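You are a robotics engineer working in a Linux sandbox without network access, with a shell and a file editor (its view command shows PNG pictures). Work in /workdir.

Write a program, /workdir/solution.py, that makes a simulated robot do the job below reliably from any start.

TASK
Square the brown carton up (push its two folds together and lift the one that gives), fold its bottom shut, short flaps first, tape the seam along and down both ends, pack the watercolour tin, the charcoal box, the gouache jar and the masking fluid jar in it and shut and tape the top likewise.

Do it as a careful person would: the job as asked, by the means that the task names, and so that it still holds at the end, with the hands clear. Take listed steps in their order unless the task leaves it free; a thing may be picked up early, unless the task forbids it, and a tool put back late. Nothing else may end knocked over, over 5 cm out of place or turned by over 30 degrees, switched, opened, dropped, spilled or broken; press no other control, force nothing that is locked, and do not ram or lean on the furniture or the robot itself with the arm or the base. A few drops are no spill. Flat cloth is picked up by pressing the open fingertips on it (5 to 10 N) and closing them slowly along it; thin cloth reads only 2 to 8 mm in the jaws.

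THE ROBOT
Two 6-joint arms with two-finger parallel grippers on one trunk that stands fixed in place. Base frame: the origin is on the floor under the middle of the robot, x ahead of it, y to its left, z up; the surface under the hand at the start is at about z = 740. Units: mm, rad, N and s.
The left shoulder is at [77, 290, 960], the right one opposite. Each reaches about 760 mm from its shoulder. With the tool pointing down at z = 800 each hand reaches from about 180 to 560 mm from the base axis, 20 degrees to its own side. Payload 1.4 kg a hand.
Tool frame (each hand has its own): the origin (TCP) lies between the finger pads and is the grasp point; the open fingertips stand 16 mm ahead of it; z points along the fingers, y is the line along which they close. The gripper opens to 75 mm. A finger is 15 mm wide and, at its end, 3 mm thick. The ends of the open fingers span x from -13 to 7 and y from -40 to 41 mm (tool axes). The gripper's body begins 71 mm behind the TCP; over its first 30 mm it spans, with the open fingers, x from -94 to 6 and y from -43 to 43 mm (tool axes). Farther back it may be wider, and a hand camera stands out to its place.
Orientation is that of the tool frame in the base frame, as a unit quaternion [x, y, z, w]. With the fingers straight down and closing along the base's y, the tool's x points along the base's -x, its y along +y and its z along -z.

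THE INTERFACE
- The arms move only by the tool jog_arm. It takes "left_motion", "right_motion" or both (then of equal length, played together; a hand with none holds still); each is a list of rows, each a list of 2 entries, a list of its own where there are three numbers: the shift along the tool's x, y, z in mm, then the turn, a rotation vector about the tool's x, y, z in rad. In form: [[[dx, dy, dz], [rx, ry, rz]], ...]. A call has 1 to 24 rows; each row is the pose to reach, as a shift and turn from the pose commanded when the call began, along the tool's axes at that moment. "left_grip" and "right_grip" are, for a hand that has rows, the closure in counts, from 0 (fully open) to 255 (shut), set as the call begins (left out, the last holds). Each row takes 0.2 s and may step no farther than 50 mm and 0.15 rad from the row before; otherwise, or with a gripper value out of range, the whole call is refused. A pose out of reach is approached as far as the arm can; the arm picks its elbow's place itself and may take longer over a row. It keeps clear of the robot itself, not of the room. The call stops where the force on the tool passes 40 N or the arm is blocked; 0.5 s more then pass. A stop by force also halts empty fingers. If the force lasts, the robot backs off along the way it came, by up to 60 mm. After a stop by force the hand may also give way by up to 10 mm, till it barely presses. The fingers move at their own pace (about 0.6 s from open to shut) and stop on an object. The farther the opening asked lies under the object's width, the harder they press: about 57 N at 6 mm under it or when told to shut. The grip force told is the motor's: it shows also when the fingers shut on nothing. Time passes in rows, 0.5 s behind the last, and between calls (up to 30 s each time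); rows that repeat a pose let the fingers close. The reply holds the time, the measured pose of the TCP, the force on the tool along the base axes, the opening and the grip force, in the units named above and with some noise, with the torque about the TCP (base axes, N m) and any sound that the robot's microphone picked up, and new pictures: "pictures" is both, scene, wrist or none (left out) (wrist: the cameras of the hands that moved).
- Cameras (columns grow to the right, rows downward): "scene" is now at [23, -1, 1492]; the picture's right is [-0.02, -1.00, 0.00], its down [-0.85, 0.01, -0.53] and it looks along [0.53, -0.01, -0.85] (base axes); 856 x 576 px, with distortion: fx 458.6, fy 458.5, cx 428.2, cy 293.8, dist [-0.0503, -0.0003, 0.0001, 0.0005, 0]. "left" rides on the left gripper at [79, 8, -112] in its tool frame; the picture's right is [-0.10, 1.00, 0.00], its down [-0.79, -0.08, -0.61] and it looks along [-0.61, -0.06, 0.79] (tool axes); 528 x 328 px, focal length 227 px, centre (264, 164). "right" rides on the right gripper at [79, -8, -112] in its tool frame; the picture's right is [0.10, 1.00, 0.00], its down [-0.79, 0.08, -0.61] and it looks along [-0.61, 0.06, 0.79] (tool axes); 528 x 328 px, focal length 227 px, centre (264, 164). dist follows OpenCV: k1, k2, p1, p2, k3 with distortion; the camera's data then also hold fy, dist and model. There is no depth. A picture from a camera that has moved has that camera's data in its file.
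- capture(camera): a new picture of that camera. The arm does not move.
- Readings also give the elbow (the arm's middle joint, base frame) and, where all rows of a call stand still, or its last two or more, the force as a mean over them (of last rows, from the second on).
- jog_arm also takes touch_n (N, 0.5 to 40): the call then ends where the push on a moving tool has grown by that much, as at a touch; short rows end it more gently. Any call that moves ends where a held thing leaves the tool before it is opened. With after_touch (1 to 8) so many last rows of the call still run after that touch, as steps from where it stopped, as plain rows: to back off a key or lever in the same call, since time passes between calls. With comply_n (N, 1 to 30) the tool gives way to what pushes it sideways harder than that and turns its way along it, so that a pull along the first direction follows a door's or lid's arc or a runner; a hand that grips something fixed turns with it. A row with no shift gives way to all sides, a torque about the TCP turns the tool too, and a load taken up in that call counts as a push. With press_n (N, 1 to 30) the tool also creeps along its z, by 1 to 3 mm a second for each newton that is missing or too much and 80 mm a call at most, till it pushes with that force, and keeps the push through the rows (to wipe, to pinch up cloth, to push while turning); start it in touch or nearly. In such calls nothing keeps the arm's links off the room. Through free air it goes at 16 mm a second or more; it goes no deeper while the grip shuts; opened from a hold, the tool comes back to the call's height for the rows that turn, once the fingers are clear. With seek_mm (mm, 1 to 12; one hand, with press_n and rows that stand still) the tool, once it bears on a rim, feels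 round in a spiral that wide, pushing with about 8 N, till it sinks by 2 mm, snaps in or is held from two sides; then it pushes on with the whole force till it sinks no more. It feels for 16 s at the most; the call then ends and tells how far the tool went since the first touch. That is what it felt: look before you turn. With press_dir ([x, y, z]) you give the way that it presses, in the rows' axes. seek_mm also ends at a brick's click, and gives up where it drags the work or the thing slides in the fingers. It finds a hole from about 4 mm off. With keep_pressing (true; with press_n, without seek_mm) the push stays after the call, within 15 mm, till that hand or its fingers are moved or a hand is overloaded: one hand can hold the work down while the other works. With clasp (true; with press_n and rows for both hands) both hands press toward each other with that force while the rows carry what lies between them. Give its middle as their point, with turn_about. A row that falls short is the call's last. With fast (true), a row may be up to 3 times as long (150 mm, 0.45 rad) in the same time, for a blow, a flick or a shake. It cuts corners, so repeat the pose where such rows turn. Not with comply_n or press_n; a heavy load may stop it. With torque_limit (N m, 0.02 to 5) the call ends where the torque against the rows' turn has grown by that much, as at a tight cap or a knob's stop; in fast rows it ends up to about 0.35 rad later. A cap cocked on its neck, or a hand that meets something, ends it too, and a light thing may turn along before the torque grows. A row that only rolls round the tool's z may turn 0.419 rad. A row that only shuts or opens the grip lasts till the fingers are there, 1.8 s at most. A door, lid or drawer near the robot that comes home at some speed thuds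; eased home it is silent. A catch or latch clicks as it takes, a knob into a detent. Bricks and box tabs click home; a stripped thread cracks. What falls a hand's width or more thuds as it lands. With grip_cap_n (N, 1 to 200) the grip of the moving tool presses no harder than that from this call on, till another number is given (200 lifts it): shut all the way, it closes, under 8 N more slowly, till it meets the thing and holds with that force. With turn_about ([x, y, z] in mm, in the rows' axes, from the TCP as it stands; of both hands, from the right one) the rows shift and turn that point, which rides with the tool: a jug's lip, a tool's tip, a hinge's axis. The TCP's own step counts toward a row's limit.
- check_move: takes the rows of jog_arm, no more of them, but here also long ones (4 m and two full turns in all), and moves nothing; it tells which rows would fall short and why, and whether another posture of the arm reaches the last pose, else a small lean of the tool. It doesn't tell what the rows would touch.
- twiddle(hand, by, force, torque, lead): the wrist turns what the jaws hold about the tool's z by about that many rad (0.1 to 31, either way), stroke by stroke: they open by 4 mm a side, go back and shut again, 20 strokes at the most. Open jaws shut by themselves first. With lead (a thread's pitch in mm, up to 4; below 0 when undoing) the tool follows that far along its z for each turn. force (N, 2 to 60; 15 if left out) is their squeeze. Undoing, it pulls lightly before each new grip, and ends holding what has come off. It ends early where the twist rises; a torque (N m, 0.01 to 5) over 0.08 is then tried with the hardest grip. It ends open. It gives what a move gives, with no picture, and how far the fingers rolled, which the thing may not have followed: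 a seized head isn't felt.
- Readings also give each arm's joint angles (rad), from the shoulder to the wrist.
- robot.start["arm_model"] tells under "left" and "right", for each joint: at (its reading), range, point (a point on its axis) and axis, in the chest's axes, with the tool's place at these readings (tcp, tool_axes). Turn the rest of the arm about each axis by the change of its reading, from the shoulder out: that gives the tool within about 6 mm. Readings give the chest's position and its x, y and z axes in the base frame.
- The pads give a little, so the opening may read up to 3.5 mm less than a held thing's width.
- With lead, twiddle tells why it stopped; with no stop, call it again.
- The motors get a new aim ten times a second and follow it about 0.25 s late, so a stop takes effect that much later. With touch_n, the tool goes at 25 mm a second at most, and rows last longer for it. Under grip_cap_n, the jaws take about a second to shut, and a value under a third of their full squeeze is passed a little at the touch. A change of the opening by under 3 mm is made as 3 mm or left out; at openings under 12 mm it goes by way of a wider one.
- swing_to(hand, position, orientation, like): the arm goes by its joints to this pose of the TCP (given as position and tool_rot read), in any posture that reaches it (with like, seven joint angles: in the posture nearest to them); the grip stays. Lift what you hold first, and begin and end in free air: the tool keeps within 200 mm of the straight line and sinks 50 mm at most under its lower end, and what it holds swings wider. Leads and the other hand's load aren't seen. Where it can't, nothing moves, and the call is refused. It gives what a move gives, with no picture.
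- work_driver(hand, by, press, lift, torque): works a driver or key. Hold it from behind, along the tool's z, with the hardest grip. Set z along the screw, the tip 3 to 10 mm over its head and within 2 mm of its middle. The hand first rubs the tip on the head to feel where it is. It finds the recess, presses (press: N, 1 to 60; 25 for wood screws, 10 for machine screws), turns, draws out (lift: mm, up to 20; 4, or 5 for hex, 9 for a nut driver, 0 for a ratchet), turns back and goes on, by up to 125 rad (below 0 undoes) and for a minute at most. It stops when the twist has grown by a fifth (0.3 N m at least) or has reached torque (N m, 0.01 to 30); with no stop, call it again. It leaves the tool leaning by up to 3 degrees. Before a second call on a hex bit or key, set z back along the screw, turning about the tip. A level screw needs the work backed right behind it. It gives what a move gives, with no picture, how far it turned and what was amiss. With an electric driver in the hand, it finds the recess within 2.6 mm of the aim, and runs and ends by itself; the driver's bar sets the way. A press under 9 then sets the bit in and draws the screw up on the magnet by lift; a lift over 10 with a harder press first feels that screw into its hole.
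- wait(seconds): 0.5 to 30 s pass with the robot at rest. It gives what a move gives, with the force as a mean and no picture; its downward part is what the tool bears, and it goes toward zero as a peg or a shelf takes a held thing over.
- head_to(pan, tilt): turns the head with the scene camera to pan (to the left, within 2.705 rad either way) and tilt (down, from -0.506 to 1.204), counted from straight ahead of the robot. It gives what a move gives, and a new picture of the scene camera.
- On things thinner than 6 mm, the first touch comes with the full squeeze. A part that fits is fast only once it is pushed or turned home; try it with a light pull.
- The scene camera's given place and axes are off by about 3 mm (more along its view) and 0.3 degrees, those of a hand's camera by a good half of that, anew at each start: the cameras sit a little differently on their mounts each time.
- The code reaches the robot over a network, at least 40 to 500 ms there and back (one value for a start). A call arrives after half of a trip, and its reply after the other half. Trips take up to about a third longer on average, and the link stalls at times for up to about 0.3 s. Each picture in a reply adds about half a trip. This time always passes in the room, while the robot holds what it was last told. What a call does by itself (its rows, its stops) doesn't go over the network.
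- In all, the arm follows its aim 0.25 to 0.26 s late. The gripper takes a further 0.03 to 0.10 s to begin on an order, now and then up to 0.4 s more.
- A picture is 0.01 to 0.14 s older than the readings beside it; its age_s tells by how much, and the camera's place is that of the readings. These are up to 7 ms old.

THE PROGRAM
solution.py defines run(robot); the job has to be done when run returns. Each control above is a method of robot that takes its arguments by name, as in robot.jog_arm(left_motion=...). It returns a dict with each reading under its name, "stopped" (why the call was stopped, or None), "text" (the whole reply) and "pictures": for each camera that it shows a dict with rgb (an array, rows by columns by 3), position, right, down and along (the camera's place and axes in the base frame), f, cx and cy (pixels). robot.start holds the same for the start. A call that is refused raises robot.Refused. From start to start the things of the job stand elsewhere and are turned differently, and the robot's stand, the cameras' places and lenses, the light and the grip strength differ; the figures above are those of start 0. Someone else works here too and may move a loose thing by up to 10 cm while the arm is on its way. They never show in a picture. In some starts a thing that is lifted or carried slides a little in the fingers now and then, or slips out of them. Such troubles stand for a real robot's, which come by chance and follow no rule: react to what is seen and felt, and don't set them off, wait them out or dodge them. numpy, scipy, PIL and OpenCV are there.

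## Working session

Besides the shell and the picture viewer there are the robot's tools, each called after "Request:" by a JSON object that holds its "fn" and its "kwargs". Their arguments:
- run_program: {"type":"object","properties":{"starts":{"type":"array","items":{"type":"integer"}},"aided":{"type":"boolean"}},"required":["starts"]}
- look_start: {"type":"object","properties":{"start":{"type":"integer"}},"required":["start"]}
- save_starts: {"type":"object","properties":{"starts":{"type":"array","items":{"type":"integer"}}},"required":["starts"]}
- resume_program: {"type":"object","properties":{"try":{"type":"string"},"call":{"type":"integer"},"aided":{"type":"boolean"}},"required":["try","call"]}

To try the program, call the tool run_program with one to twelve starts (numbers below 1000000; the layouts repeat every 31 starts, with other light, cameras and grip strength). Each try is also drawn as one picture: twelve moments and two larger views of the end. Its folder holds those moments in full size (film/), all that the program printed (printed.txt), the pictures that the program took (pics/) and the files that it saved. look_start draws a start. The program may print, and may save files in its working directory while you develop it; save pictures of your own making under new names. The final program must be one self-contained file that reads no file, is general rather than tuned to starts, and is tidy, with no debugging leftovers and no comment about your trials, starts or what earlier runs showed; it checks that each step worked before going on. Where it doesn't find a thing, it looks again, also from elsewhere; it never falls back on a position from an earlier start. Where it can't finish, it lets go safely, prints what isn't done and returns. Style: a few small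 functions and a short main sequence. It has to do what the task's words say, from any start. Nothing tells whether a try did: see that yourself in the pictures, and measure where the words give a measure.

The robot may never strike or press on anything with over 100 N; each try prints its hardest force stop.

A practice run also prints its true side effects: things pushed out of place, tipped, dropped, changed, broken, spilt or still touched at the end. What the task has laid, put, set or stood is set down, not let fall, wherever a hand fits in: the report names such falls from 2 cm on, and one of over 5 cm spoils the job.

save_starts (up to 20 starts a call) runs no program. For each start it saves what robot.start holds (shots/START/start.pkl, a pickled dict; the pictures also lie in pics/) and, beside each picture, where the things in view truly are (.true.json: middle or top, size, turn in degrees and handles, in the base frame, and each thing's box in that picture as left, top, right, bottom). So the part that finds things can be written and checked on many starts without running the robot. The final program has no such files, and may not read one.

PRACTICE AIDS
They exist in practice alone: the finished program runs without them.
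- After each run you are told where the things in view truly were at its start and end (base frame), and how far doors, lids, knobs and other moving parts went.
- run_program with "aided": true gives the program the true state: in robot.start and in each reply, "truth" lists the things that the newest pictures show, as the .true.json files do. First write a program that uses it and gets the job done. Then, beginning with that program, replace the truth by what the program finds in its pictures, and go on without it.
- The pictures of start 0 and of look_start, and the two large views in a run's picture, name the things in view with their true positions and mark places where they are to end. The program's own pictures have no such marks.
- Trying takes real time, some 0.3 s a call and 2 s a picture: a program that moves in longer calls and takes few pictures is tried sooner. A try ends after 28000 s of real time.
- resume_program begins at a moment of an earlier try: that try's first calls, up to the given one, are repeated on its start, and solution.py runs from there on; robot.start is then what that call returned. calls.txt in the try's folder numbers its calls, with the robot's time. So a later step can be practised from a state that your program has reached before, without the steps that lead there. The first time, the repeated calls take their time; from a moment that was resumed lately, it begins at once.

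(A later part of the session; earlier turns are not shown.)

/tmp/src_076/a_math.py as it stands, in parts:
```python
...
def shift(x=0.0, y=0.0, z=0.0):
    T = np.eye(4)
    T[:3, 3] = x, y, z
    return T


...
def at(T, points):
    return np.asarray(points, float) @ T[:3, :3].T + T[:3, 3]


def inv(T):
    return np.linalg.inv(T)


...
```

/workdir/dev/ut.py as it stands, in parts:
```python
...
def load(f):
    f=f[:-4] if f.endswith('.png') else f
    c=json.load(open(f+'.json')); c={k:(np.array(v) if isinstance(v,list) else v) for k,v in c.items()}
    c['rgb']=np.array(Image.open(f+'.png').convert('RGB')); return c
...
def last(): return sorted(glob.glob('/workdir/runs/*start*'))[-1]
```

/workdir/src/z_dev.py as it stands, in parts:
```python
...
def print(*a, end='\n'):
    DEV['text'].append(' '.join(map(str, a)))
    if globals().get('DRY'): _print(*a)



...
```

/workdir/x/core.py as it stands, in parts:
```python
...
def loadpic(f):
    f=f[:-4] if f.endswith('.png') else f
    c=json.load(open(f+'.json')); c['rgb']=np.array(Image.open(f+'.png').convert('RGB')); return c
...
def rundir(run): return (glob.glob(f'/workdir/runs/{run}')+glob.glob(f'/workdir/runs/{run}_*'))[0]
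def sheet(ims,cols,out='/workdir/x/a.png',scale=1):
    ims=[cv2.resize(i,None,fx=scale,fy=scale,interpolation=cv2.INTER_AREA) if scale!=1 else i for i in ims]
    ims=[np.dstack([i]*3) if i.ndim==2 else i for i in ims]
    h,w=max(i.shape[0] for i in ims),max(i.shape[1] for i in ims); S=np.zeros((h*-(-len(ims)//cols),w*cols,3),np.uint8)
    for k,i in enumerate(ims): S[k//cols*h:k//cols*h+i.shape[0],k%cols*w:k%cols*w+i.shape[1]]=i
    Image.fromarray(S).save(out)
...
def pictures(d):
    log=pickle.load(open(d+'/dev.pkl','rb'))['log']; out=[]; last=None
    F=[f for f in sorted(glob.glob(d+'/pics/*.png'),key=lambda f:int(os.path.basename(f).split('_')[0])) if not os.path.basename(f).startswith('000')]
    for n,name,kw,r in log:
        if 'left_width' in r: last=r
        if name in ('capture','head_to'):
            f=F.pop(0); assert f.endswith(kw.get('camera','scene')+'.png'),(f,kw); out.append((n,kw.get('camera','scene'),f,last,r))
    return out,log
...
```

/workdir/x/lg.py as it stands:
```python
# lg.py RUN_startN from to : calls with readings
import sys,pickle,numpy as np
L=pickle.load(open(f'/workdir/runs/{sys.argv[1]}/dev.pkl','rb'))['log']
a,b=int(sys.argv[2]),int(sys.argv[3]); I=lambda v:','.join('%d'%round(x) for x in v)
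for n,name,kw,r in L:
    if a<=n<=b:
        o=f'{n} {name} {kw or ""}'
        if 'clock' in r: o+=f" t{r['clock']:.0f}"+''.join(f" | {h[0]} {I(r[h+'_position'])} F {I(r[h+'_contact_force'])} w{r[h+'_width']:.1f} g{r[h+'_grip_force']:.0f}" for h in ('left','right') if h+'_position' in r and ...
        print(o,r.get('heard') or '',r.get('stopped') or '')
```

View /workdir/runs/077_start2/film.png

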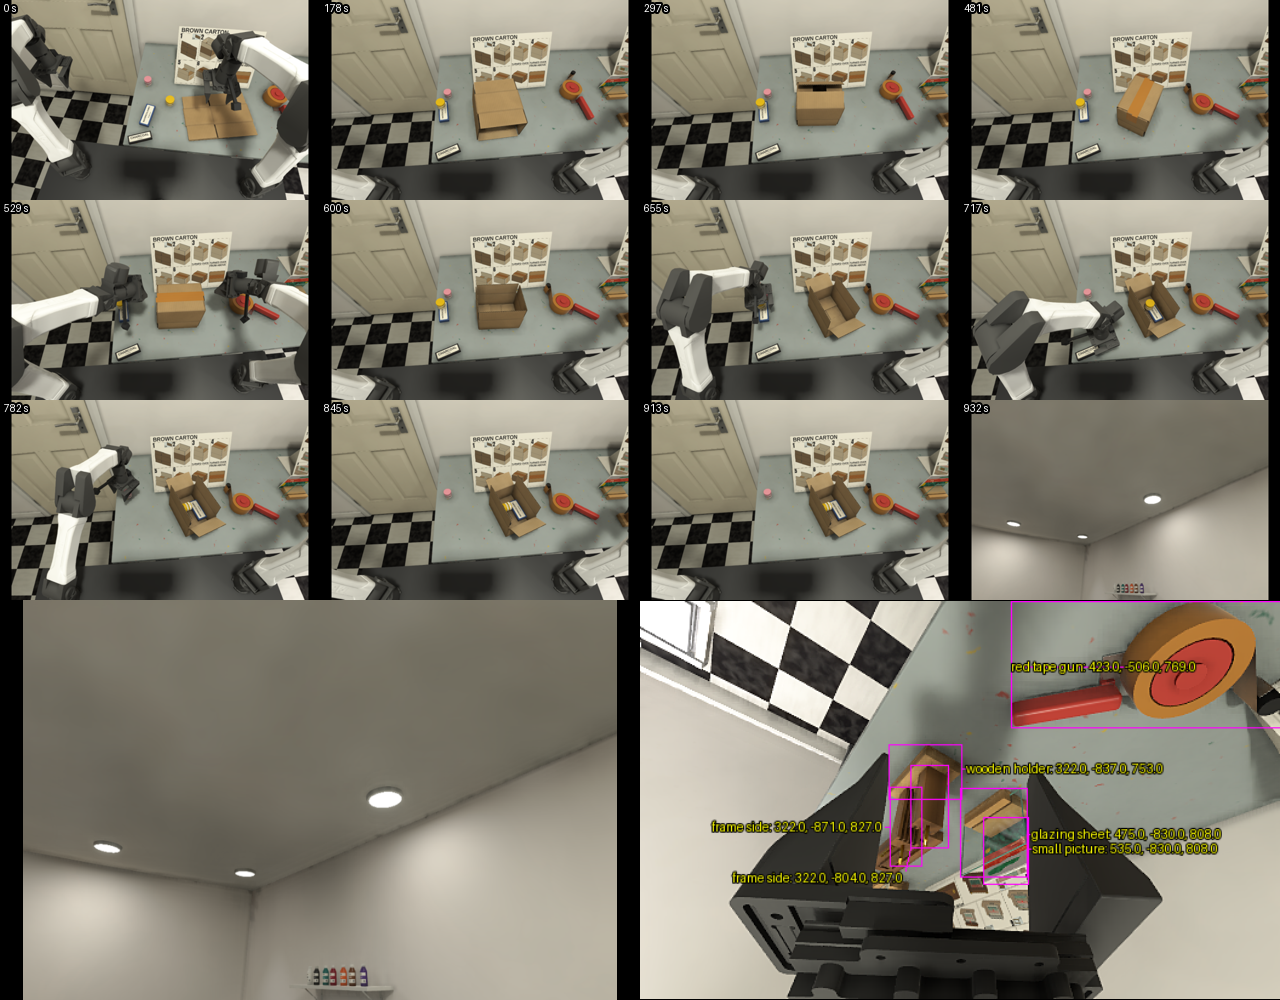

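```bash
cd /workdir/x; cat > t28.py <<'E'
# t28.py RUN from to : changes of the loose things' true places
import pickle,sys,numpy as np
run,a,b=sys.argv[1],int(sys.argv[2]),int(sys.argv[3]); I=lambda v:','.join('%d'%round(x) for x in v); last={}; rd=None
for n,k,kw,r in pickle.load(open(f'/workdir/runs/{run}/dev.pkl','rb'))['log']:
    if 'clock' in r and 'left_width' in r: rd=r
    for t in r.get('truth',[]):
        nm=t['name']
        if any(w in nm for w in ('tin','jar','charcoal','gun')):
            v=np.r_[t['centre'],t['yaw'],t.get('tilt',0)]
            if (nm not in last or np.abs(v-last[nm]).max()>3) and a<=n<=b: print(n,k[:5],kw.get('camera',''),nm[:9],I(v),'| t%d l'%rd['clock'],I(rd['left_position']),'w%d'%rd['left_width'],'r',I(rd['right_position']),'w%d'%rd['right_width'])
            if nm not in last or np.abs(v-last[nm]).max()>3: last[nm]=v
E
python3 t28.py 077_start2 0 100; python3 lg.py 077_start2 23 45 l; echo; python3 t28.py 077_start24 228 300;  python3 lg.py 077_start24 230 262 r
```

```text
1 jog_a  watercolo 353,107,751,-101,0 | t3 l 220,582,1005 w75 r 220,-583,1005 w75
1 jog_a  charcoal  234,125,753,-160,0 | t3 l 220,582,1005 w75 r 220,-583,1005 w75
1 jog_a  gouache j 441,2,761,-25,0 | t3 l 220,582,1005 w75 r 220,-583,1005 w75
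1 jog_a  masking f 558,134,761,-84,0 | t3 l 220,582,1005 w75 r 220,-583,1005 w75
1 jog_a  red tape  490,-571,769,4,0 | t3 l 220,582,1005 w75 r 220,-583,1005 w75
32 jog_a  watercolo 424,79,751,-102,0 | t68 l 351,100,791 w75 r 221,-582,1004 w75
35 jog_a  watercolo 427,85,751,-108,0 | t74 l 354,97,759 w49 r 220,-582,1004 w75
36 jog_a  watercolo 422,87,777,-107,12 | t76 l 353,98,797 w49 r 220,-582,1004 w75
37 jog_a  watercolo 442,155,771,-85,19 | t79 l 374,143,796 w49 r 220,-582,1004 w75
39 jog_a  watercolo 450,154,752,-85,1 | t82 l 376,139,761 w49 r 220,-582,1004 w75
51 jog_a  gouache j 439,5,794,-24,1 | t101 l 445,-2,807 w43 r 220,-584,1004 w75
52 jog_a  gouache j 480,177,790,-24,1 | t103 l 488,172,801 w43 r 220,-584,1004 w75
53 jog_a  gouache j 478,164,796,-26,1 | t105 l 485,158,808 w43 r 220,-584,1004 w75
54 jog_a  gouache j 479,164,783,-26,0 | t106 l 486,158,791 w43 r 220,-584,1004 w75
23 capture {'camera': 'right'}  
24 capture {'camera': 'scene'}  
25 jog_arm  t56 | l 377,488,965 F -2,-1,-2 w75.0 g0  
26 jog_arm  t58 | l 221,583,1003 F -1,-2,-1 w75.0 g0  
27 capture {'camera': 'scene'}  
28 capture {'camera': 'scene'}  
29 jog_arm {'left_grip': 0, 'grip_cap_n': 200, 'right_grip': 0} t66 | l 353,100,824 F -1,1,0 w75.0 g0  
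30 capture {'camera': 'left'}  
31 capture {'camera': 'scene'}  
32 jog_arm  t68 | l 351,100,791 F 0,0,2 w75.0 g0  
33 jog_arm  t70 | l 357,96,794 F 0,0,-2 w75.0 g0  
34 jog_arm  t71 | l 355,97,760 F 0,1,2 w75.0 g0  
35 jog_arm {'left_grip': 255, 'grip_cap_n': 22} t75 | l 354,97,759 F 0,0,3 w49.3 g19  
36 jog_arm  t76 | l 353,98,797 F 0,0,-2 w49.3 g18  
37 jog_arm  t79 | l 374,143,796 F 1,0,0 w49.3 g18  
38 jog_arm  t80 | l 375,139,798 F 2,0,-2 w49.0 g18  
39 jog_arm  t82 | l 376,139,761 F 0,-1,1 w49.0 g18  
40 jog_arm  t83 | l 376,139,758 F 0,0,3 w49.0 g18  
41 jog_arm {'left_grip': 0, 'grip_cap_n': 200} t85 | l 376,139,757 F 0,0,1 w75.0 g0  
42 jog_arm  t87 | l 377,139,826 F 0,0,-1 w75.0 g0  
43 capture {'camera': 'scene'}  
44 jog_arm {'left_grip': 0, 'grip_cap_n': 200, 'right_grip': 0} t91 | l 438,-11,834 F -3,3,0 w75.0 g0  
45 capture {'camera': 'left'}  

240 jog_a  red tape  503,-509,796,34,2 | t379 l 268,-22,949 w11 r 473,-551,798 w21
254 jog_a  red tape  794,-326,786,106,133 | t399 l 336,-69,956 w50 r 587,-402,1005 w0
230 jog_arm  t362 | r 527,-196,944 F 3,0,-1 w11.9 g0  
231 capture {'camera': 'scene'}  
232 jog_arm {'right_grip': 0, 'grip_cap_n': 200} t368 | r 507,-422,877 F -2,2,0 w74.5 g0  
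233 jog_arm {'right_grip': 0, 'grip_cap_n': 200} t371 | r 477,-556,833 F -2,2,-1 w74.5 g0  
234 capture {'camera': 'right'}  
235 capture {'camera': 'scene'}  
236 jog_arm  t373 | r 473,-550,796 F 0,0,1 w74.5 g0  
237 jog_arm  t374 | r 478,-554,801 F 0,-1,-2 w74.5 g0  
238 jog_arm  t376 | r 479,-551,769 F 0,0,2 w74.5 g0  
239 jog_arm {'right_grip': 255, 'grip_cap_n': 200} t378 | r 479,-551,769 F -2,0,3 w21.8 g59  
240 jog_arm  t380 | r 473,-551,798 F 0,0,-5 w21.8 g59  
241 capture {'camera': 'right'}  
242 jog_arm {'left_grip': 0, 'grip_cap_n': 200} t385 | r 473,-551,799 F 0,0,-5 w21.8 g59  
243 capture {'camera': 'left'}  
244 capture {'camera': 'scene'}  
245 capture {'camera': 'scene'}  
246 jog_arm  t387 | r 473,-552,799 F 1,1,-5 w21.8 g59  
247 jog_arm  t388 | r 473,-552,800 F 0,0,-5 w21.8 g59  
248 jog_arm  t389 | r 473,-552,800 F 0,0,-6 w21.8 g59  
249 jog_arm {'left_grip': 0, 'grip_cap_n': 200} t391 | r 473,-552,800 F 0,1,-4 w21.8 g59  
250 jog_arm {'left_grip': 17, 'grip_cap_n': 200} t392 | r 473,-552,800 F 0,1,-5 w21.8 g59  
251 jog_arm {'left_grip': 51, 'grip_cap_n': 200} t394 | r 473,-552,800 F 0,0,-6 w21.8 g59  
252 jog_arm {'left_grip': 85, 'grip_cap_n': 200} t395 | r 473,-552,801 F 0,0,-5 w21.8 g59  
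253 capture {'camera': 'scene'}  
254 jog_arm  t400 | r 587,-402,1005 F 0,0,0 w0.0 g40 thud stopped in row 14 (right hand): the held thing left the tool; the commanded pose is now the measured one
255 jog_arm  t402 | r 587,-402,1004 F 0,-1,0 w0.0 g40  
256 jog_arm  t404 | r 553,-418,1063 F -2,2,-2 w0.0 g40  
257 swing_to {'hand': 'right', 'position': [552.1857257292311, -418.31537183419937, 1062.0937328150808], 'orientation': [0.47296438191128615, 0.7747117296972531, 0.35190274924464454, 0.22867200175541014], 'like': [-0.487, 0.546, 0.0, 1.079, 0.89, 0.927, 0.836]} t405 | r 552,-417,1064 F -2,4,-2 w0.0 g40  
258 jog_arm  t407 | r 551,-417,1064 F -3,2,-1 w0.0 g40  
259 swing_to {'hand': 'left', 'position': [304.894757576027, -46.19581767328842, 1031.2590494385286], 'orientation': [0.2507017430102758, 0.8627114683051152, -0.17602677217717239, 0.4023582160007764], 'like': [1.038, -0.173, 0.0, 1.932, 0.197, 1.854, 0.316]} t408 | r 551,-417,1064 F -3,2,-2 w0.0 g40  
260 jog_arm  t413 | r 222,-581,1005 F 1,-2,1 w0.0 g40  
261 capture {'camera': 'scene'}  
262 capture {'camera': 'scene'}  
```

```bash
cd /workdir/x; cat > t29.py <<'E'
# worker moves, slides and slips in aided runs
from core import *
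I=lambda v:','.join('%d'%round(x) for x in v)
for d in sorted(sum((glob.glob('/workdir/runs/'+p) for p in sys.argv[1:]),[])):
    try: L=pickle.load(open(d+'/dev.pkl','rb'))['log']
    except Exception: continue
    last={}; prev=None; held={}
    for n,k,kw,r in L:
        if 'left_width' not in r: continue
        T={t['name']:t for t in r.get('truth',[]) if any(w in t['name'] for w in ('tin','jar','charcoal','gun'))}
        for h in ('left','right'):
            H=shift(*r[h+'_position']); H[:3,:3]=Rotation.from_quat(r[h+'_tool_rot']).as_matrix()
            if kw.get(h+'_grip')==255 and 18<r[h+'_width']<56 and T:
                nm=min(T,key=lambda k:np.linalg.norm(np.array(T[k]['centre'])-H[:3,3])); held[h]=[nm,at(inv(H),T[nm]['centre']),H[:3,3],r['clock'],0,H[:3,3]]
            elif h in held:
                nm,rel,p0,t0,path,pl=held[h]; held[h][4]+=np.linalg.norm(H[:3,3]-pl); held[h][5]=H[:3,3]
                if h+'_grip' in kw: del held[h]
                elif 'left the tool' in (r.get('stopped') or '') and h in r['stopped']:
                    print(os.path.basename(d),n,'SLIP',nm[:8],'dt %.1f'%(r['clock']-t0),'moved',I(H[:3,3]-p0),'path %d'%held[h][4],'->',T.get(nm,{}).get('centre'),T.get(nm,{}).get('tilt')); del held[h]
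                elif nm in T:
                    e=at(inv(H),T[nm]['centre'])-rel
                    if np.linalg.norm(e)>(16 if 'gun' in nm else 9): print(os.path.basename(d),n,'slide',nm[:8],I(e),'path %d'%held[h][4]); held[h][1]=rel+e
        for nm,t in T.items():
            c=np.array(t['centre'])
            if nm in last and np.linalg.norm(c-last[nm][0])>20 and not any(v[0]==nm for v in held.values()) and not r.get('stopped') and abs(c[2]-last[nm][0][2])<3 and c[2]<772 and n-last[nm][1]<6:
                h=min(('left','right'),key=lambda h:np.linalg.norm(r[h+'_position']-last[nm][0]))
                print(os.path.basename(d),n,'WORKER',nm[:8],I(c-last[nm][0]),'hand was %d now %d away'%tuple(np.linalg.norm(x[h+'_position']-last[nm][0]) for x in (prev,r)),'t%d'%r['clock'])
            last[nm]=c,n
        prev=r
E
python3 t29.py '06[4-9]*' '07*' | cut -c1-170
```

```text
064_start20 79 slide gouache  3,2,14 path 76
064_start22 46 SLIP watercol dt 3.8 moved 108,34,96 path 160 -> [460.0, -41.0, 751.0] 0
067_start19 25 WORKER gouache  2,79,0 hand was 259 now 76 away t55
067_start19 87 WORKER watercol -11,89,0 hand was 103 now 206 away t151
067_start19 87 WORKER charcoal -9,30,0 hand was 171 now 206 away t151
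067_start19 88 WORKER watercol -9,47,0 hand was 204 now 204 away t154
067_start19 88 WORKER charcoal -9,45,0 hand was 219 now 219 away t154
067_start19 88 WORKER gouache  -6,33,0 hand was 183 now 184 away t154
067_start8 32 slide charcoal 7,-3,5 path 49
067_start8 33 slide charcoal -9,1,-2 path 102
069_start12 26 WORKER gouache  -42,-73,0 hand was 163 now 72 away t63
069_start12 40 slide gouache  4,-15,-2 path 285
071_start0 63 slide gouache  -18,5,-12 path 73
071_start0 64 slide gouache  22,-7,12 path 89
071_start12 215 slide red tape 5,17,1 path 648
071_start12 248 slide red tape -4,-16,0 path 2406
071_start12 349 slide watercol 14,15,0 path 341
071_start19 250 slide red tape 7,0,14 path 1006
071_start5 398 slide watercol -2,-19,-2 path 367
071_start5 403 slide watercol -4,-8,2 path 560
071_start5 436 slide charcoal 10,11,-4 path 287
071_start5 455 slide gouache  20,3,-4 path 390
071_start5 474 slide masking  -15,12,-6 path 316
071_start5 490 WORKER watercol 4,108,0 hand was 187 now 197 away t725
071_start5 490 WORKER charcoal -30,51,0 hand was 157 now 165 away t725
071_start5 490 WORKER gouache  86,34,0 hand was 182 now 175 away t725
071_start5 490 WORKER masking  60,-11,0 hand was 166 now 155 away t725
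074_start0 78 slide gouache  -8,0,-4 path 28
074_start0 79 slide gouache  45,-24,27 path 108
074_start0 80 slide gouache  -39,28,-20 path 143
074_start0 577 WORKER watercol 13,109,0 hand was 169 now 189 away t878
074_start0 577 WORKER charcoal -27,54,0 hand was 141 now 157 away t878
074_start0 626 WORKER watercol 2,-21,0 hand was 160 now 129 away t943
074_start11 46 slide charcoal 4,-9,1 path 192
074_start11 60 slide gouache  -61,6,0 path 26
074_start11 61 slide gouache  31,1,20 path 330
074_start11 62 slide gouache  20,-11,-2 path 342
074_start11 477 slide watercol -33,-2,5 path 32
074_start11 478 slide watercol -2,1,13 path 388
074_start11 479 slide watercol 10,11,-2 path 393
074_start11 503 slide watercol -17,-15,-8 path 67
074_start11 504 slide watercol 14,11,12 path 80
074_start11 538 slide charcoal -4,10,2 path 267
074_start11 574 slide gouache  -13,18,4 path 368
074_start11 610 slide masking  12,18,15 path 67
074_start11 611 slide masking  -47,-95,-51 path 318
074_start11 612 slide masking  7,26,12 path 348
074_start11 613 slide masking  10,45,28 path 463
074_start11 616 slide masking  37,32,27 path 733
074_start11 617 slide masking  8,10,3 path 760
074_start11 618 slide masking  -25,-37,-37 path 822
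074_start11 633 slide masking  -11,12,4 path 264
074_start11 664 WORKER watercol 2,105,1 hand was 174 now 206 away t1074
074_start11 664 WORKER charcoal -41,50,0 hand was 145 now 170 away t1074
074_start27 313 slide red tape -3,-4,16 path 2216
074_start3 45 slide watercol 9,-2,-1 path 245
074_start3 52 WORKER masking  -25,8,0 hand was 632 now 73 away t95
074_start3 53 WORKER masking  -54,17,0 hand was 77 now 77 away t96
074_start8 81 SLIP watercol dt 4.6 moved 164,55,128 path 239 -> [530.0, -30.0, 751.0] 0
076_start11 53 slide gouache  -46,7,10 path 26
076_start11 54 slide gouache  30,-13,11 path 329
076_start19 448 slide charcoal -2,-11,-4 path 297
076_start19 483 slide gouache  -7,-11,-4 path 367
076_start19 517 slide masking  7,6,-3 path 333
076_start19 533 WORKER watercol 31,161,1 hand was 177 now 236 away t915
076_start19 533 WORKER charcoal -9,107,1 hand was 148 now 191 away t915
076_start22 51 slide gouache  -5,-8,0 path 229
076_start22 475 WORKER charcoal 71,27,0 hand was 213 now 77 away t810
076_start22 541 slide gouache  -10,-5,-2 path 308
076_start22 592 WORKER watercol -13,83,1 hand was 177 now 201 away t1023
076_start22 592 WORKER charcoal -60,29,1 hand was 147 now 174 away t1023
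076_start25 35 WORKER charcoal 28,48,0 hand was 79 now 41 away t83
076_start3 37 slide watercol 10,-4,-2 path 243
076_start3 59 WORKER charcoal -13,-27,0 hand was 566 now 244 away t119
076_start3 481 WORKER watercol 25,86,0 hand was 174 now 184 away t817
076_start3 481 WORKER charcoal -11,30,0 hand was 146 now 154 away t817
076_start8 408 SLIP watercol dt 4.7 moved -169,-90,52 path 209 -> [596.0, 38.0, 765.0] 90
077_start1 509 WORKER watercol 28,127,0 hand was 172 now 206 away t930
077_start1 509 WORKER charcoal -20,75,0 hand was 143 now 167 away t930
077_start11 31 WORKER charcoal 66,0,0 hand was 611 now 79 away t72
077_start11 44 slide charcoal 22,14,18 path 58
077_start11 45 slide charcoal -100,-47,-52 path 245
077_start11 46 slide charcoal 15,7,10 path 259
077_start11 47 slide charcoal 52,16,25 path 299
077_start11 59 slide gouache  -48,7,11 path 26
077_start11 60 slide gouache  33,-13,12 path 334
077_start11 383 slide gouache  -9,13,3 path 271
077_start11 397 slide masking  10,3,-2 path 241
077_start11 409 WORKER watercol 18,-14,0 hand was 66 now 92 away t654
077_start11 450 WORKER watercol 21,-26,0 hand was 67 now 58 away t739
077_start12 222 slide red tape 4,17,1 path 645
077_start12 254 slide red tape -4,-17,1 path 2506
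077_start12 374 slide watercol 10,14,-1 path 330
077_start12 409 slide charcoal -28,-16,-6 path 375
077_start12 422 WORKER gouache  -79,-18,0 hand was 529 now 71 away t668
077_start12 448 slide gouache  12,16,-1 path 373
077_start12 483 slide masking  -21,-6,-4 path 316
077_start12 500 WORKER watercol 26,83,0 hand was 192 now 194 away t793
077_start12 500 WORKER charcoal -13,27,0 hand was 160 now 164 away t793
077_start12 605 slide red tape 5,16,-2 path 586
077_start12 639 slide red tape -4,-16,3 path 2384
077_start14 209 slide red tape -17,-3,1 path 188
077_start14 404 slide watercol -16,2,-2 path 341
077_start14 416 WORKER charcoal 64,53,0 hand was 683 now 68 away t673
077_start14 445 slide charcoal 8,11,0 path 324
077_start14 479 slide gouache  9,5,-2 path 308
077_start14 514 slide masking  -16,-5,0 path 340
077_start14 532 WORKER watercol 25,126,0 hand was 188 now 217 away t873
077_start14 532 WORKER charcoal -16,66,0 hand was 157 now 177 away t873
077_start14 696 slide red tape 19,0,6 path 193
077_start2 32 WORKER watercol 71,-28,0 hand was 73 now 40 away t68
077_start2 36 slide watercol 5,0,11 path 38
077_start2 39 slide watercol -7,-2,-10 path 128
077_start2 447 WORKER watercol 7,-24,0 hand was 118 now 67 away t767
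077_start20 45 WORKER masking  -2,68,0 hand was 183 now 74 away t100
077_start20 542 SLIP masking  dt 4.9 moved -65,-43,199 path 217 -> [369.0, -24.0, 761.0] 0
077_start20 586 WORKER watercol 31,84,0 hand was 173 now 178 away t1108
077_start20 586 WORKER charcoal -12,32,0 hand was 145 now 151 away t1108
077_start24 40 slide watercol 9,-2,-2 path 180
077_start24 74 slide masking  -28,-8,0 path 39
077_start24 75 slide masking  18,-1,5 path 177
077_start24 254 SLIP red tape dt 21.8 moved 108,149,236 path 311 -> [794.0, -326.0, 786.0] 133
077_start25 194 slide red tape 3,25,19 path 136
077_start25 195 slide red tape -3,-21,-15 path 163
077_start25 447 slide gouache  5,9,0 path 300
077_start25 462 slide gouache  -9,4,3 path 327
077_start25 483 slide masking  12,6,-3 path 332
077_start25 498 slide masking  -8,-2,4 path 320
077_start25 515 WORKER watercol 35,88,0 hand was 166 now 173 away t1003
077_start25 515 WORKER charcoal -9,33,0 hand was 138 now 145 away t1003
077_start25 620 SLIP red tape dt 22.8 moved 59,32,93 path 130 -> [473.0, -493.0, 769.0] 0
077_start6 45 WORKER watercol 74,53,0 hand was 245 now 72 away t87
077_start6 226 slide red tape -10,-14,-3 path 123
077_start6 423 slide watercol 4,11,-3 path 354
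077_start6 457 slide charcoal 10,13,-5 path 357
077_start6 493 slide gouache  -15,-14,-3 path 307
077_start6 529 slide masking  4,10,-3 path 295
077_start6 546 WORKER watercol 23,106,1 hand was 185 now 205 away t870
077_start6 546 WORKER charcoal -16,47,1 hand was 153 now 168 away t870
077_start6 671 slide red tape 16,5,3 path 1114
077_start8 455 WORKER watercol 27,-12,0 hand was 695 now 84 away t855
077_start8 551 slide gouache  -8,5,-5 path 318
077_start8 595 slide masking  -7,-5,-4 path 489
077_start8 607 WORKER watercol -9,85,1 hand was 178 now 202 away t1158
077_start8 607 WORKER charcoal -50,31,1 hand was 149 now 175 away t1158
```

```bash
cd /workdir/x; cat > t30.py <<'E'
# t30.py RUN n... : pictures by call number
from core import *
P,log=pictures(rundir(sys.argv[1])); ims=[]
for k in map(int,sys.argv[2:]):
    n,c,f,last,r=next(p for p in P if p[0]>=k); im=loadpic(f)['rgb']; print(n,c)
    ims.append(im[60:460,220:856] if c=='scene' else im)
sheet(ims,3,scale=.85)
E
grep -n "left the tool" -B3 -A3 ../runs/077_start25/log.txt | cut -c1-150; rm -f a.png; python3 t30.py 077_start24 241 253 261 266 270 274
```

```text
292-  carry 0 #596 | l p 322,-54,822 off 8,2,8 deg 0,-2,1 F -7,7,4 w 12 | r p 504,-203,815 off 4,-2,5 deg 0,-1,0 F 4,-7,3 w 12
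293-  gun 0 #609 b_f:89 btf:50 f_f:90 ftf:51 l_f:89 ltf:91 lw:87 r_f:89 rtf:91 [405.0, -120.0, 748.0] -90.0 tilt 90
294-  gun 0 #609 | l p 287,-35,884 off 3,-2,6 deg -1,-1,0 F 0,0,-1 w 12 | r p 420,-539,800 off -4,0,-3 deg 0,1,1 F 0,0,-5 w 22
295:Trouble: a move ended early: stopped in row 8 (right hand): the held thing left the tool; the commanded pose is now the measured one.
296-   judge 0.96 414,-128,54,93,92,92,50,50,3
297-   judge 0.91 415,-129,54,95,92,92,50,90,3
298-   judge 0.92 414,-128,54,92,92,92,90,50,3
241 right
253 scene
261 scene
266 scene
270 scene
275 left
```

View /workdir/x/a.png

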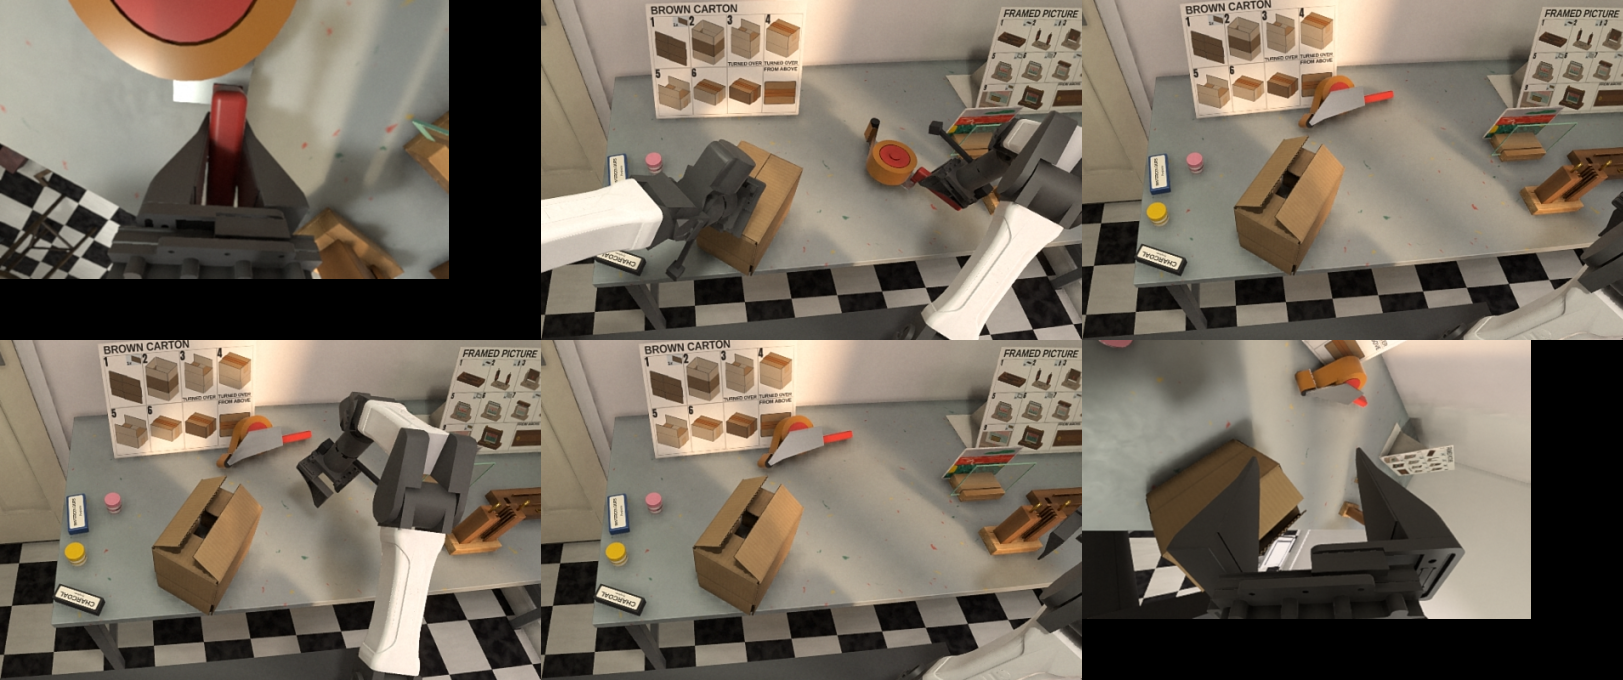

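```bash
cd /workdir/x; sed -n '/^STEP 5/,/^STEP 6/p' ../runs/077_start8/log.txt | grep -v "judge\|carry" | cut -c1-170; sed -n '/^STEP 19/,$p' ../runs/077_start8/log.txt | cut -c1-170;  grep SNAP ../runs/077_start8/log.txt | cut -d' ' -f2,3 | tr '\n' ','; echo; python3 t28.py 077_start8 436 462;  python3 t28.py 077_start8 740 800; echo; sed -n '/^STEP 1 /,/^STEP 2/p' ../runs/077_start20/log.txt | grep -v "judge" | cut -c1-200 | head -20
```

```text
STEP 5 tape_seam
  gun 0 #251 b_f:46 f_f:49 l_f:91 lw:87 r_f:90 [419.0, -129.0, 906.0] -34.0 tilt 90
  gun 0 #251 | l p 218,574,1003 off -3,-1,-1 deg 0,0,0 F 1,1,0 w 75 | r p 426,-566,799 off 0,2,-4 deg 0,0,0 F 0,0,-5 w 22
  roll #267 -114,-48,10 -> -1,-120,-50 
  roll #268 -114,-48,10 -> -1,-115,-50 
  roll #269 -114,-16,10 -> -3,-116,-21 
  roll #270 -114,-12,10 -> -3,-116,-19 
  roll #271 -114,-8,10 -> -2,-115,-18 
  roll #272 -114,-4,10 -> -2,-115,-14 
  roll #273 -114,0,10 -> -2,-115,-5 
Trouble: no tape comes off the roll.
  gun 0 #298 b_f:52 f_f:53 l_f:91 lw:87 r_f:90 [402.0, -123.0, 906.0] -39.0 tilt 90
  gun 0 #298 | l p 220,577,1008 off -1,2,4 deg 1,-1,0 F 1,0,0 w 50 | r p 445,-569,798 off 0,0,-5 deg 0,0,0 F 0,1,-5 w 22
  roll #314 -114,-48,10 -> -1,-121,-50 
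  roll #315 -114,-48,10 -> -1,-116,-50 
  roll #316 -114,-16,10 -> -2,-115,-22 rip
  roll #317 -114,-12,10 -> -3,-115,-18 
  roll #318 -114,-8,10 -> -3,-115,-15 
  roll #319 -114,-4,10 -> -3,-114,-11 rip
  roll #322 -97,12,5 -> -1,-95,14 rip
  roll #323 -97,12,5 -> -1,-95,13 
  roll #324 -15,12,-10 -> 0,-16,14 rip, rip, rip
  roll #330 50,12,-30 -> -2,51,13 rip, rip, rip
  roll #331 78,12,-50 -> -2,75,11 rip, rip
  roll #332 94,12,-56 -> -3,90,11 rip
  roll #337 112,-12,-56 -> 2,114,-10 
  roll #338 112,-12,-56 -> -2,106,-9 rip
  roll #339 112,-49,-56 -> -5,103,-47 rip
  roll #340 112,-10,-56 -> -3,103,-7 
  roll #341 131,-10,-56 -> -4,128,-16 
  parted 0 #343 b_f:90 f_f:90 l_f:91 lw:87 r_f:90 [410.0, -128.0, 906.0] -35.0 tilt 90
  parted 0 #343 | l p 427,-65,925 off -1,-5,0 deg -2,0,-1 F 1,-1,11 w 0 | r p 517,-209,1172 off 2,-5,-12 deg 0,2,-1 F -4,1,-7 w 22
  heard ['rip', 'rip', 'rip', 'rip', 'rip', 'rip', 'rip', 'rip', 'rip', 'rip', 'rip', 'rip', 'rip', 'rip', 'snap']
  tape 0.60 0.57 0.61 0.60 0.59 0.60 0.59 0.59 0.60 0.62 0.75 0.63 0.32 0.36
  carton [ 416.3 -124.1   55.5   86.    92.    92.    90.    90.     1. ]
  true #361 b_f:90 f_f:90 l_f:91 lw:87 r_f:90 [411.0, -124.0, 906.0] -35.0 tilt 90
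SNAP 6 361 t=692
STEP 6 swivel 0
STEP 19 return_gun
Trouble: no hand can move the tape gun.
  carton [ 428.3 -126.6   54.6   90.9   92.    92.    90.    90.     3. ]
  true #790 b_f:90 btf:90 f_f:90 ftf:90 l_f:89 ltf:90 lw:87 r_f:89 rtf:90 [422.0, -120.0, 748.0] -91.0 tilt 90
SNAP 100 790 t=1490
DONE
0 0,1 23,2 129,3 151,4 178,5 208,6 361,7 379,8 402,9 424,10 441,11 453,12 491,13 526,14 562,15 600,16 611,17 640,18 672,19 764,100 790,
455 jog_a  watercolo 682,90,751,-85,0 | t855 l 637,99,833 w74 r 219,-582,1004 w74
741 jog_a  red tape  264,1,911,-35,90 | t1394 l 442,-63,859 w0 r 216,30,931 w21
742 jog_a  red tape  264,0,952,-35,90 | t1396 l 442,-63,859 w0 r 217,31,973 w21
743 jog_a  red tape  251,7,946,-36,89 | t1398 l 442,-63,859 w0 r 202,40,967 w21
744 jog_a  red tape  539,-215,1053,160,89 | t1403 l 442,-63,859 w0 r 526,-204,1112 w21
747 jog_a  red tape  467,-505,812,57,5 | t1412 l 446,-63,923 w0 r 454,-568,817 w21
748 jog_a  red tape  461,-518,799,51,4 | t1413 l 446,-63,923 w0 r 440,-580,804 w21
750 jog_a  red tape  470,-517,773,50,2 | t1416 l 446,-63,923 w0 r 450,-577,776 w21
752 jog_a  red tape  471,-515,769,49,0 | t1420 l 446,-63,923 w0 r 451,-575,769 w74
782 jog_a  red tape  467,-515,796,49,1 | t1474 l 221,583,1003 w75 r 430,-586,798 w21
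783 jog_a  red tape  530,-634,801,8,1 | t1478 l 222,583,1003 w75 r 461,-666,805 w21
785 jog_a  red tape  540,-637,770,7,0 | t1481 l 222,583,1003 w75 r 472,-666,773 w21

STEP 1 square_up
  MOVED ('masking fluid jar', (np.float64(67.35297543787397), np.float64(0.0)))
Trouble: a move ended early: stopped in row 3 (right hand): the force on the tool passed its limit at 40 N (the readings are from after the stop); the commanded pose is now the measured one.
  square 7 #136 lw:5 [357.0, -163.0, 813.0] -89.0 tilt 0
  square 7 #136 | l p 398,-58,757 off -2,-6,2 deg -1,0,0 F -2,23,13 w 0 | r p 411,-408,766 off 2,10,-3 deg 2,0,0 F 1,-26,0 w 6
  square 13 #137 lw:13 [356.0, -163.0, 813.0] -89.0 tilt 0
  square 13 #137 | l p 399,-56,756 off -2,-4,1 deg 0,0,0 F -2,19,12 w 0 | r p 409,-405,785 off 0,11,1 deg 2,1,0 F 2,-23,3 w 6
  square 20 #138 lw:23 [356.0, -162.0, 813.0] -90.0 tilt 0
  square 20 #138 | l p 399,-55,756 off -2,-2,1 deg 0,0,0 F -2,12,11 w 0 | r p 408,-400,805 off -1,10,6 deg 2,1,-1 F 0,-16,3 w 7
  square 30 #139 lw:32 [355.0, -162.0, 814.0] -90.0 tilt 0
  square 30 #139 | l p 400,-53,755 off -1,-1,0 deg 0,0,0 F -2,9,10 w 0 | r p 408,-391,827 off -1,9,5 deg 2,1,-1 F 2,-12,3 w 7
  square 42 #140 lw:44 [355.0, -162.0, 814.0] -90.0 tilt 0
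  square 42 #140 | l p 400,-53,755 off -1,0,0 deg 0,0,0 F 0,7,10 w 0 | r p 408,-375,848 off -1,8,3 deg 2,1,-1 F 3,-9,3 w 7
  square 60 #141 lw:62 [355.0, -163.0, 814.0] -90.0 tilt 0
  square 60 #141 | l p 400,-52,755 off -1,1,-1 deg 1,0,0 F -2,6,9 w 0 | r p 406,-341,875 off -1,8,2 deg 2,1,0 F 3,-6,2 w 7
  square 80 #142 lw:81 [355.0, -163.0, 815.0] -90.0 tilt 1
  square 80 #142 | l p 401,-50,755 off 0,1,0 deg 0,0,0 F 1,1,4 w 0 | r p 406,-300,890 off 0,4,2 deg 1,0,0 F 4,-3,3 w 7
  square 95 #143 lw:94 [355.0, -163.0, 815.0] -90.0 tilt 1
  square 95 #143 | l p 401,-47,753 off 1,3,-1 deg 1,0,1 F 0,1,6 w 0 | r p 406,-267,891 off 1,3,5 deg 2,0,0 F 0,-3,2 w 7
  square 110 #144 lw:110 [355.0, -163.0, 815.0] -90.0 tilt 1
```

```bash
cd /workdir/x; python3 lg.py 077_start20 92 118 | cut -c1-210; grep -n "judge" ../runs/077_start20/log.txt | head -12; echo; python3 t28.py 077_start11 370 460 | cut -c1-120; grep SNAP ../runs/077_start11/log.txt | tail -1
```

```text
92 jog_arm  t185 | l 220,582,1003 F 1,1,1 w74.7 g0 | r 268,29,836 F -1,0,-2 w74.9 g0  
93 jog_arm {'left_grip': 0, 'grip_cap_n': 200, 'right_grip': 0} t191 | l 503,-69,862 F -4,3,-1 w74.7 g0 | r 429,-337,832 F -2,0,0 w74.9 g0  
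94 jog_arm {'left_grip': 0, 'grip_cap_n': 200, 'right_grip': 0} t193 | l 406,-196,832 F -3,4,-1 w74.7 g0 | r 418,-396,834 F -2,1,1 w74.9 g0  
95 capture {'camera': 'left'}  
96 capture {'camera': 'right'}  
97 capture {'camera': 'scene'}  
98 jog_arm  t197 | l 418,-206,770 F -3,4,0 w74.7 g0 | r 422,-397,772 F 0,0,1 w74.9 g0  
99 jog_arm  t198 | l 429,-204,773 F -3,2,0 w74.7 g0 | r 426,-398,773 F -2,0,0 w74.9 g0  
100 jog_arm  t200 | l 428,-202,767 F -1,0,7 w74.7 g0 | r 424,-397,768 F 0,0,7 w74.9 g0  
101 jog_arm  t204 | l 397,-134,766 F 1,-2,2 w74.9 g0 | r 401,-329,769 F 0,-1,4 w74.7 g0  
102 jog_arm  t205 | l 393,-130,767 F -1,0,4 w74.7 g0 | r 393,-321,769 F -2,0,0 w74.9 g0  
103 jog_arm  t207 | l 389,-120,834 F 1,-1,0 w74.7 g0 | r 397,-320,840 F 1,0,-1 w74.9 g0  
104 capture {'camera': 'scene'}  
105 jog_arm {'left_grip': 255, 'grip_cap_n': 200, 'right_grip': 231} t211 | l 407,-40,816 F -4,2,0 w0.0 g42 | r 402,-437,813 F -2,2,0 w7.4 g0  
106 capture {'camera': 'left'}  
107 capture {'camera': 'right'}  
108 capture {'camera': 'scene'}  
109 jog_arm  t214 | l 402,-37,765 F 0,0,1 w0.0 g41 | r 404,-434,768 F 1,-1,2 w7.4 g0  
110 jog_arm  t217 | l 402,-38,756 F 0,3,6 w0.0 g42 | r 404,-433,757 F -2,1,5 w7.2 g0  
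111 jog_arm  t218 | l 399,-35,759 F 1,-1,-2 w0.0 g42 | r 400,-430,762 F 3,-2,-1 w7.4 g0  
112 jog_arm  t220 | l 406,-47,761 F -2,1,1 w0.0 g42 | r 400,-426,758 F 3,-3,0 w7.4 g0  
113 jog_arm  t221 | l 404,-44,757 F 4,-1,0 w0.0 g42 | r 411,-431,762 F -1,0,-1 w7.4 g0  
114 jog_arm  t222 | l 402,-52,757 F 1,-2,1 w0.0 g42 | r 405,-418,758 F -1,0,2 w7.4 g0  stopped in row 3 (right hand): the force on the tool passed its limit at 40 N (the readings are from after the stop); the c
115 jog_arm  t224 | l 402,-52,757 F 1,-2,1 w0.0 g42 | r 405,-418,758 F 0,0,1 w7.4 g0  
116 jog_arm  t228 | l 404,-22,947 F -1,0,-1 w0.0 g41 | r 405,-418,758 F -1,0,0 w7.4 g0  
117 swing_to {'hand': 'left', 'position': [402.92059705438265, -25.904421773573432, 963.8638636914316], 'orientation': [-0.0037455487539430478, 0.9599083674841318, -0.2802258084332008, 0.0059492172964282185], '
118 jog_arm  t232 | l 402,-23,947 F 1,0,0 w0.0 g41 | r 405,-435,828 F -1,1,-1 w7.4 g0  
7:   judge 1.00 435,-302,0,2,0,0,0,0,0
8:   judge 0.00 434,-302,0,85,0,0,0,0,0
9:   judge 0.80 406,-276,-89,60,0,0,0,0,0
10:   judge 1.00 434,-302,0,3,0,0,0,0,0
11:   judge 1.00 434,-302,0,2,0,0,0,0,0
14:   judge 1.00 405,-235,1,2,0,0,0,0,0
15:   judge 0.00 406,-233,1,85,0,0,0,0,0
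16:   judge 0.80 384,-219,-88,58,0,0,0,0,0
17:   judge 1.00 405,-235,1,2,0,0,0,0,0
18:   judge 1.00 405,-235,1,2,0,0,0,0,0
41:   judge 0.00 403,-162,1,2,0,0,0,0,0
42:   judge 0.99 405,-147,0,87,0,0,0,0,0

382 jog_a  gouache j 652,216,788,105,1 | t607 l 664,216,816 w43 r 218,-581,996 w74
383 jog_a  gouache j 441,131,787,105,2 | t610 l 444,119,809 w43 r 218,-581,996 w74
384 jog_a  gouache j 448,129,796,106,1 | t611 l 452,117,821 w43 r 218,-581,996 w74
385 jog_a  gouache j 455,127,762,105,1 | t613 l 459,118,785 w43 r 218,-581,996 w74
396 jog_a  masking f 564,178,797,-84,0 | t634 l 567,167,808 w39 r 219,-581,998 w74
397 jog_a  masking f 377,135,797,-85,0 | t636 l 372,116,803 w39 r 219,-581,998 w74
398 jog_a  masking f 383,131,803,-84,1 | t637 l 378,112,810 w39 r 219,-581,998 w74
399 jog_a  masking f 384,129,766,-84,1 | t639 l 379,110,772 w39 r 219,-581,998 w74
400 jog_a  masking f 382,130,761,-84,1 | t640 l 377,111,767 w39 r 219,-581,998 w74
409 jog_a  watercolo 748,112,751,134,0 | t654 l 775,144,830 w0 r 219,-581,999 w0
428 jog_a  watercolo 761,97,751,119,0 | t694 l 791,133,832 w0 r 222,-580,1004 w0
429 jog_a  watercolo 764,92,751,114,0 | t695 l 801,130,859 w9 r 222,-580,1003 w0
450 jog_a  watercolo 786,65,751,135,0 | t739 l 739,56,791 w0 r 222,-583,1004 w0
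SNAP 11 373 t=590
```

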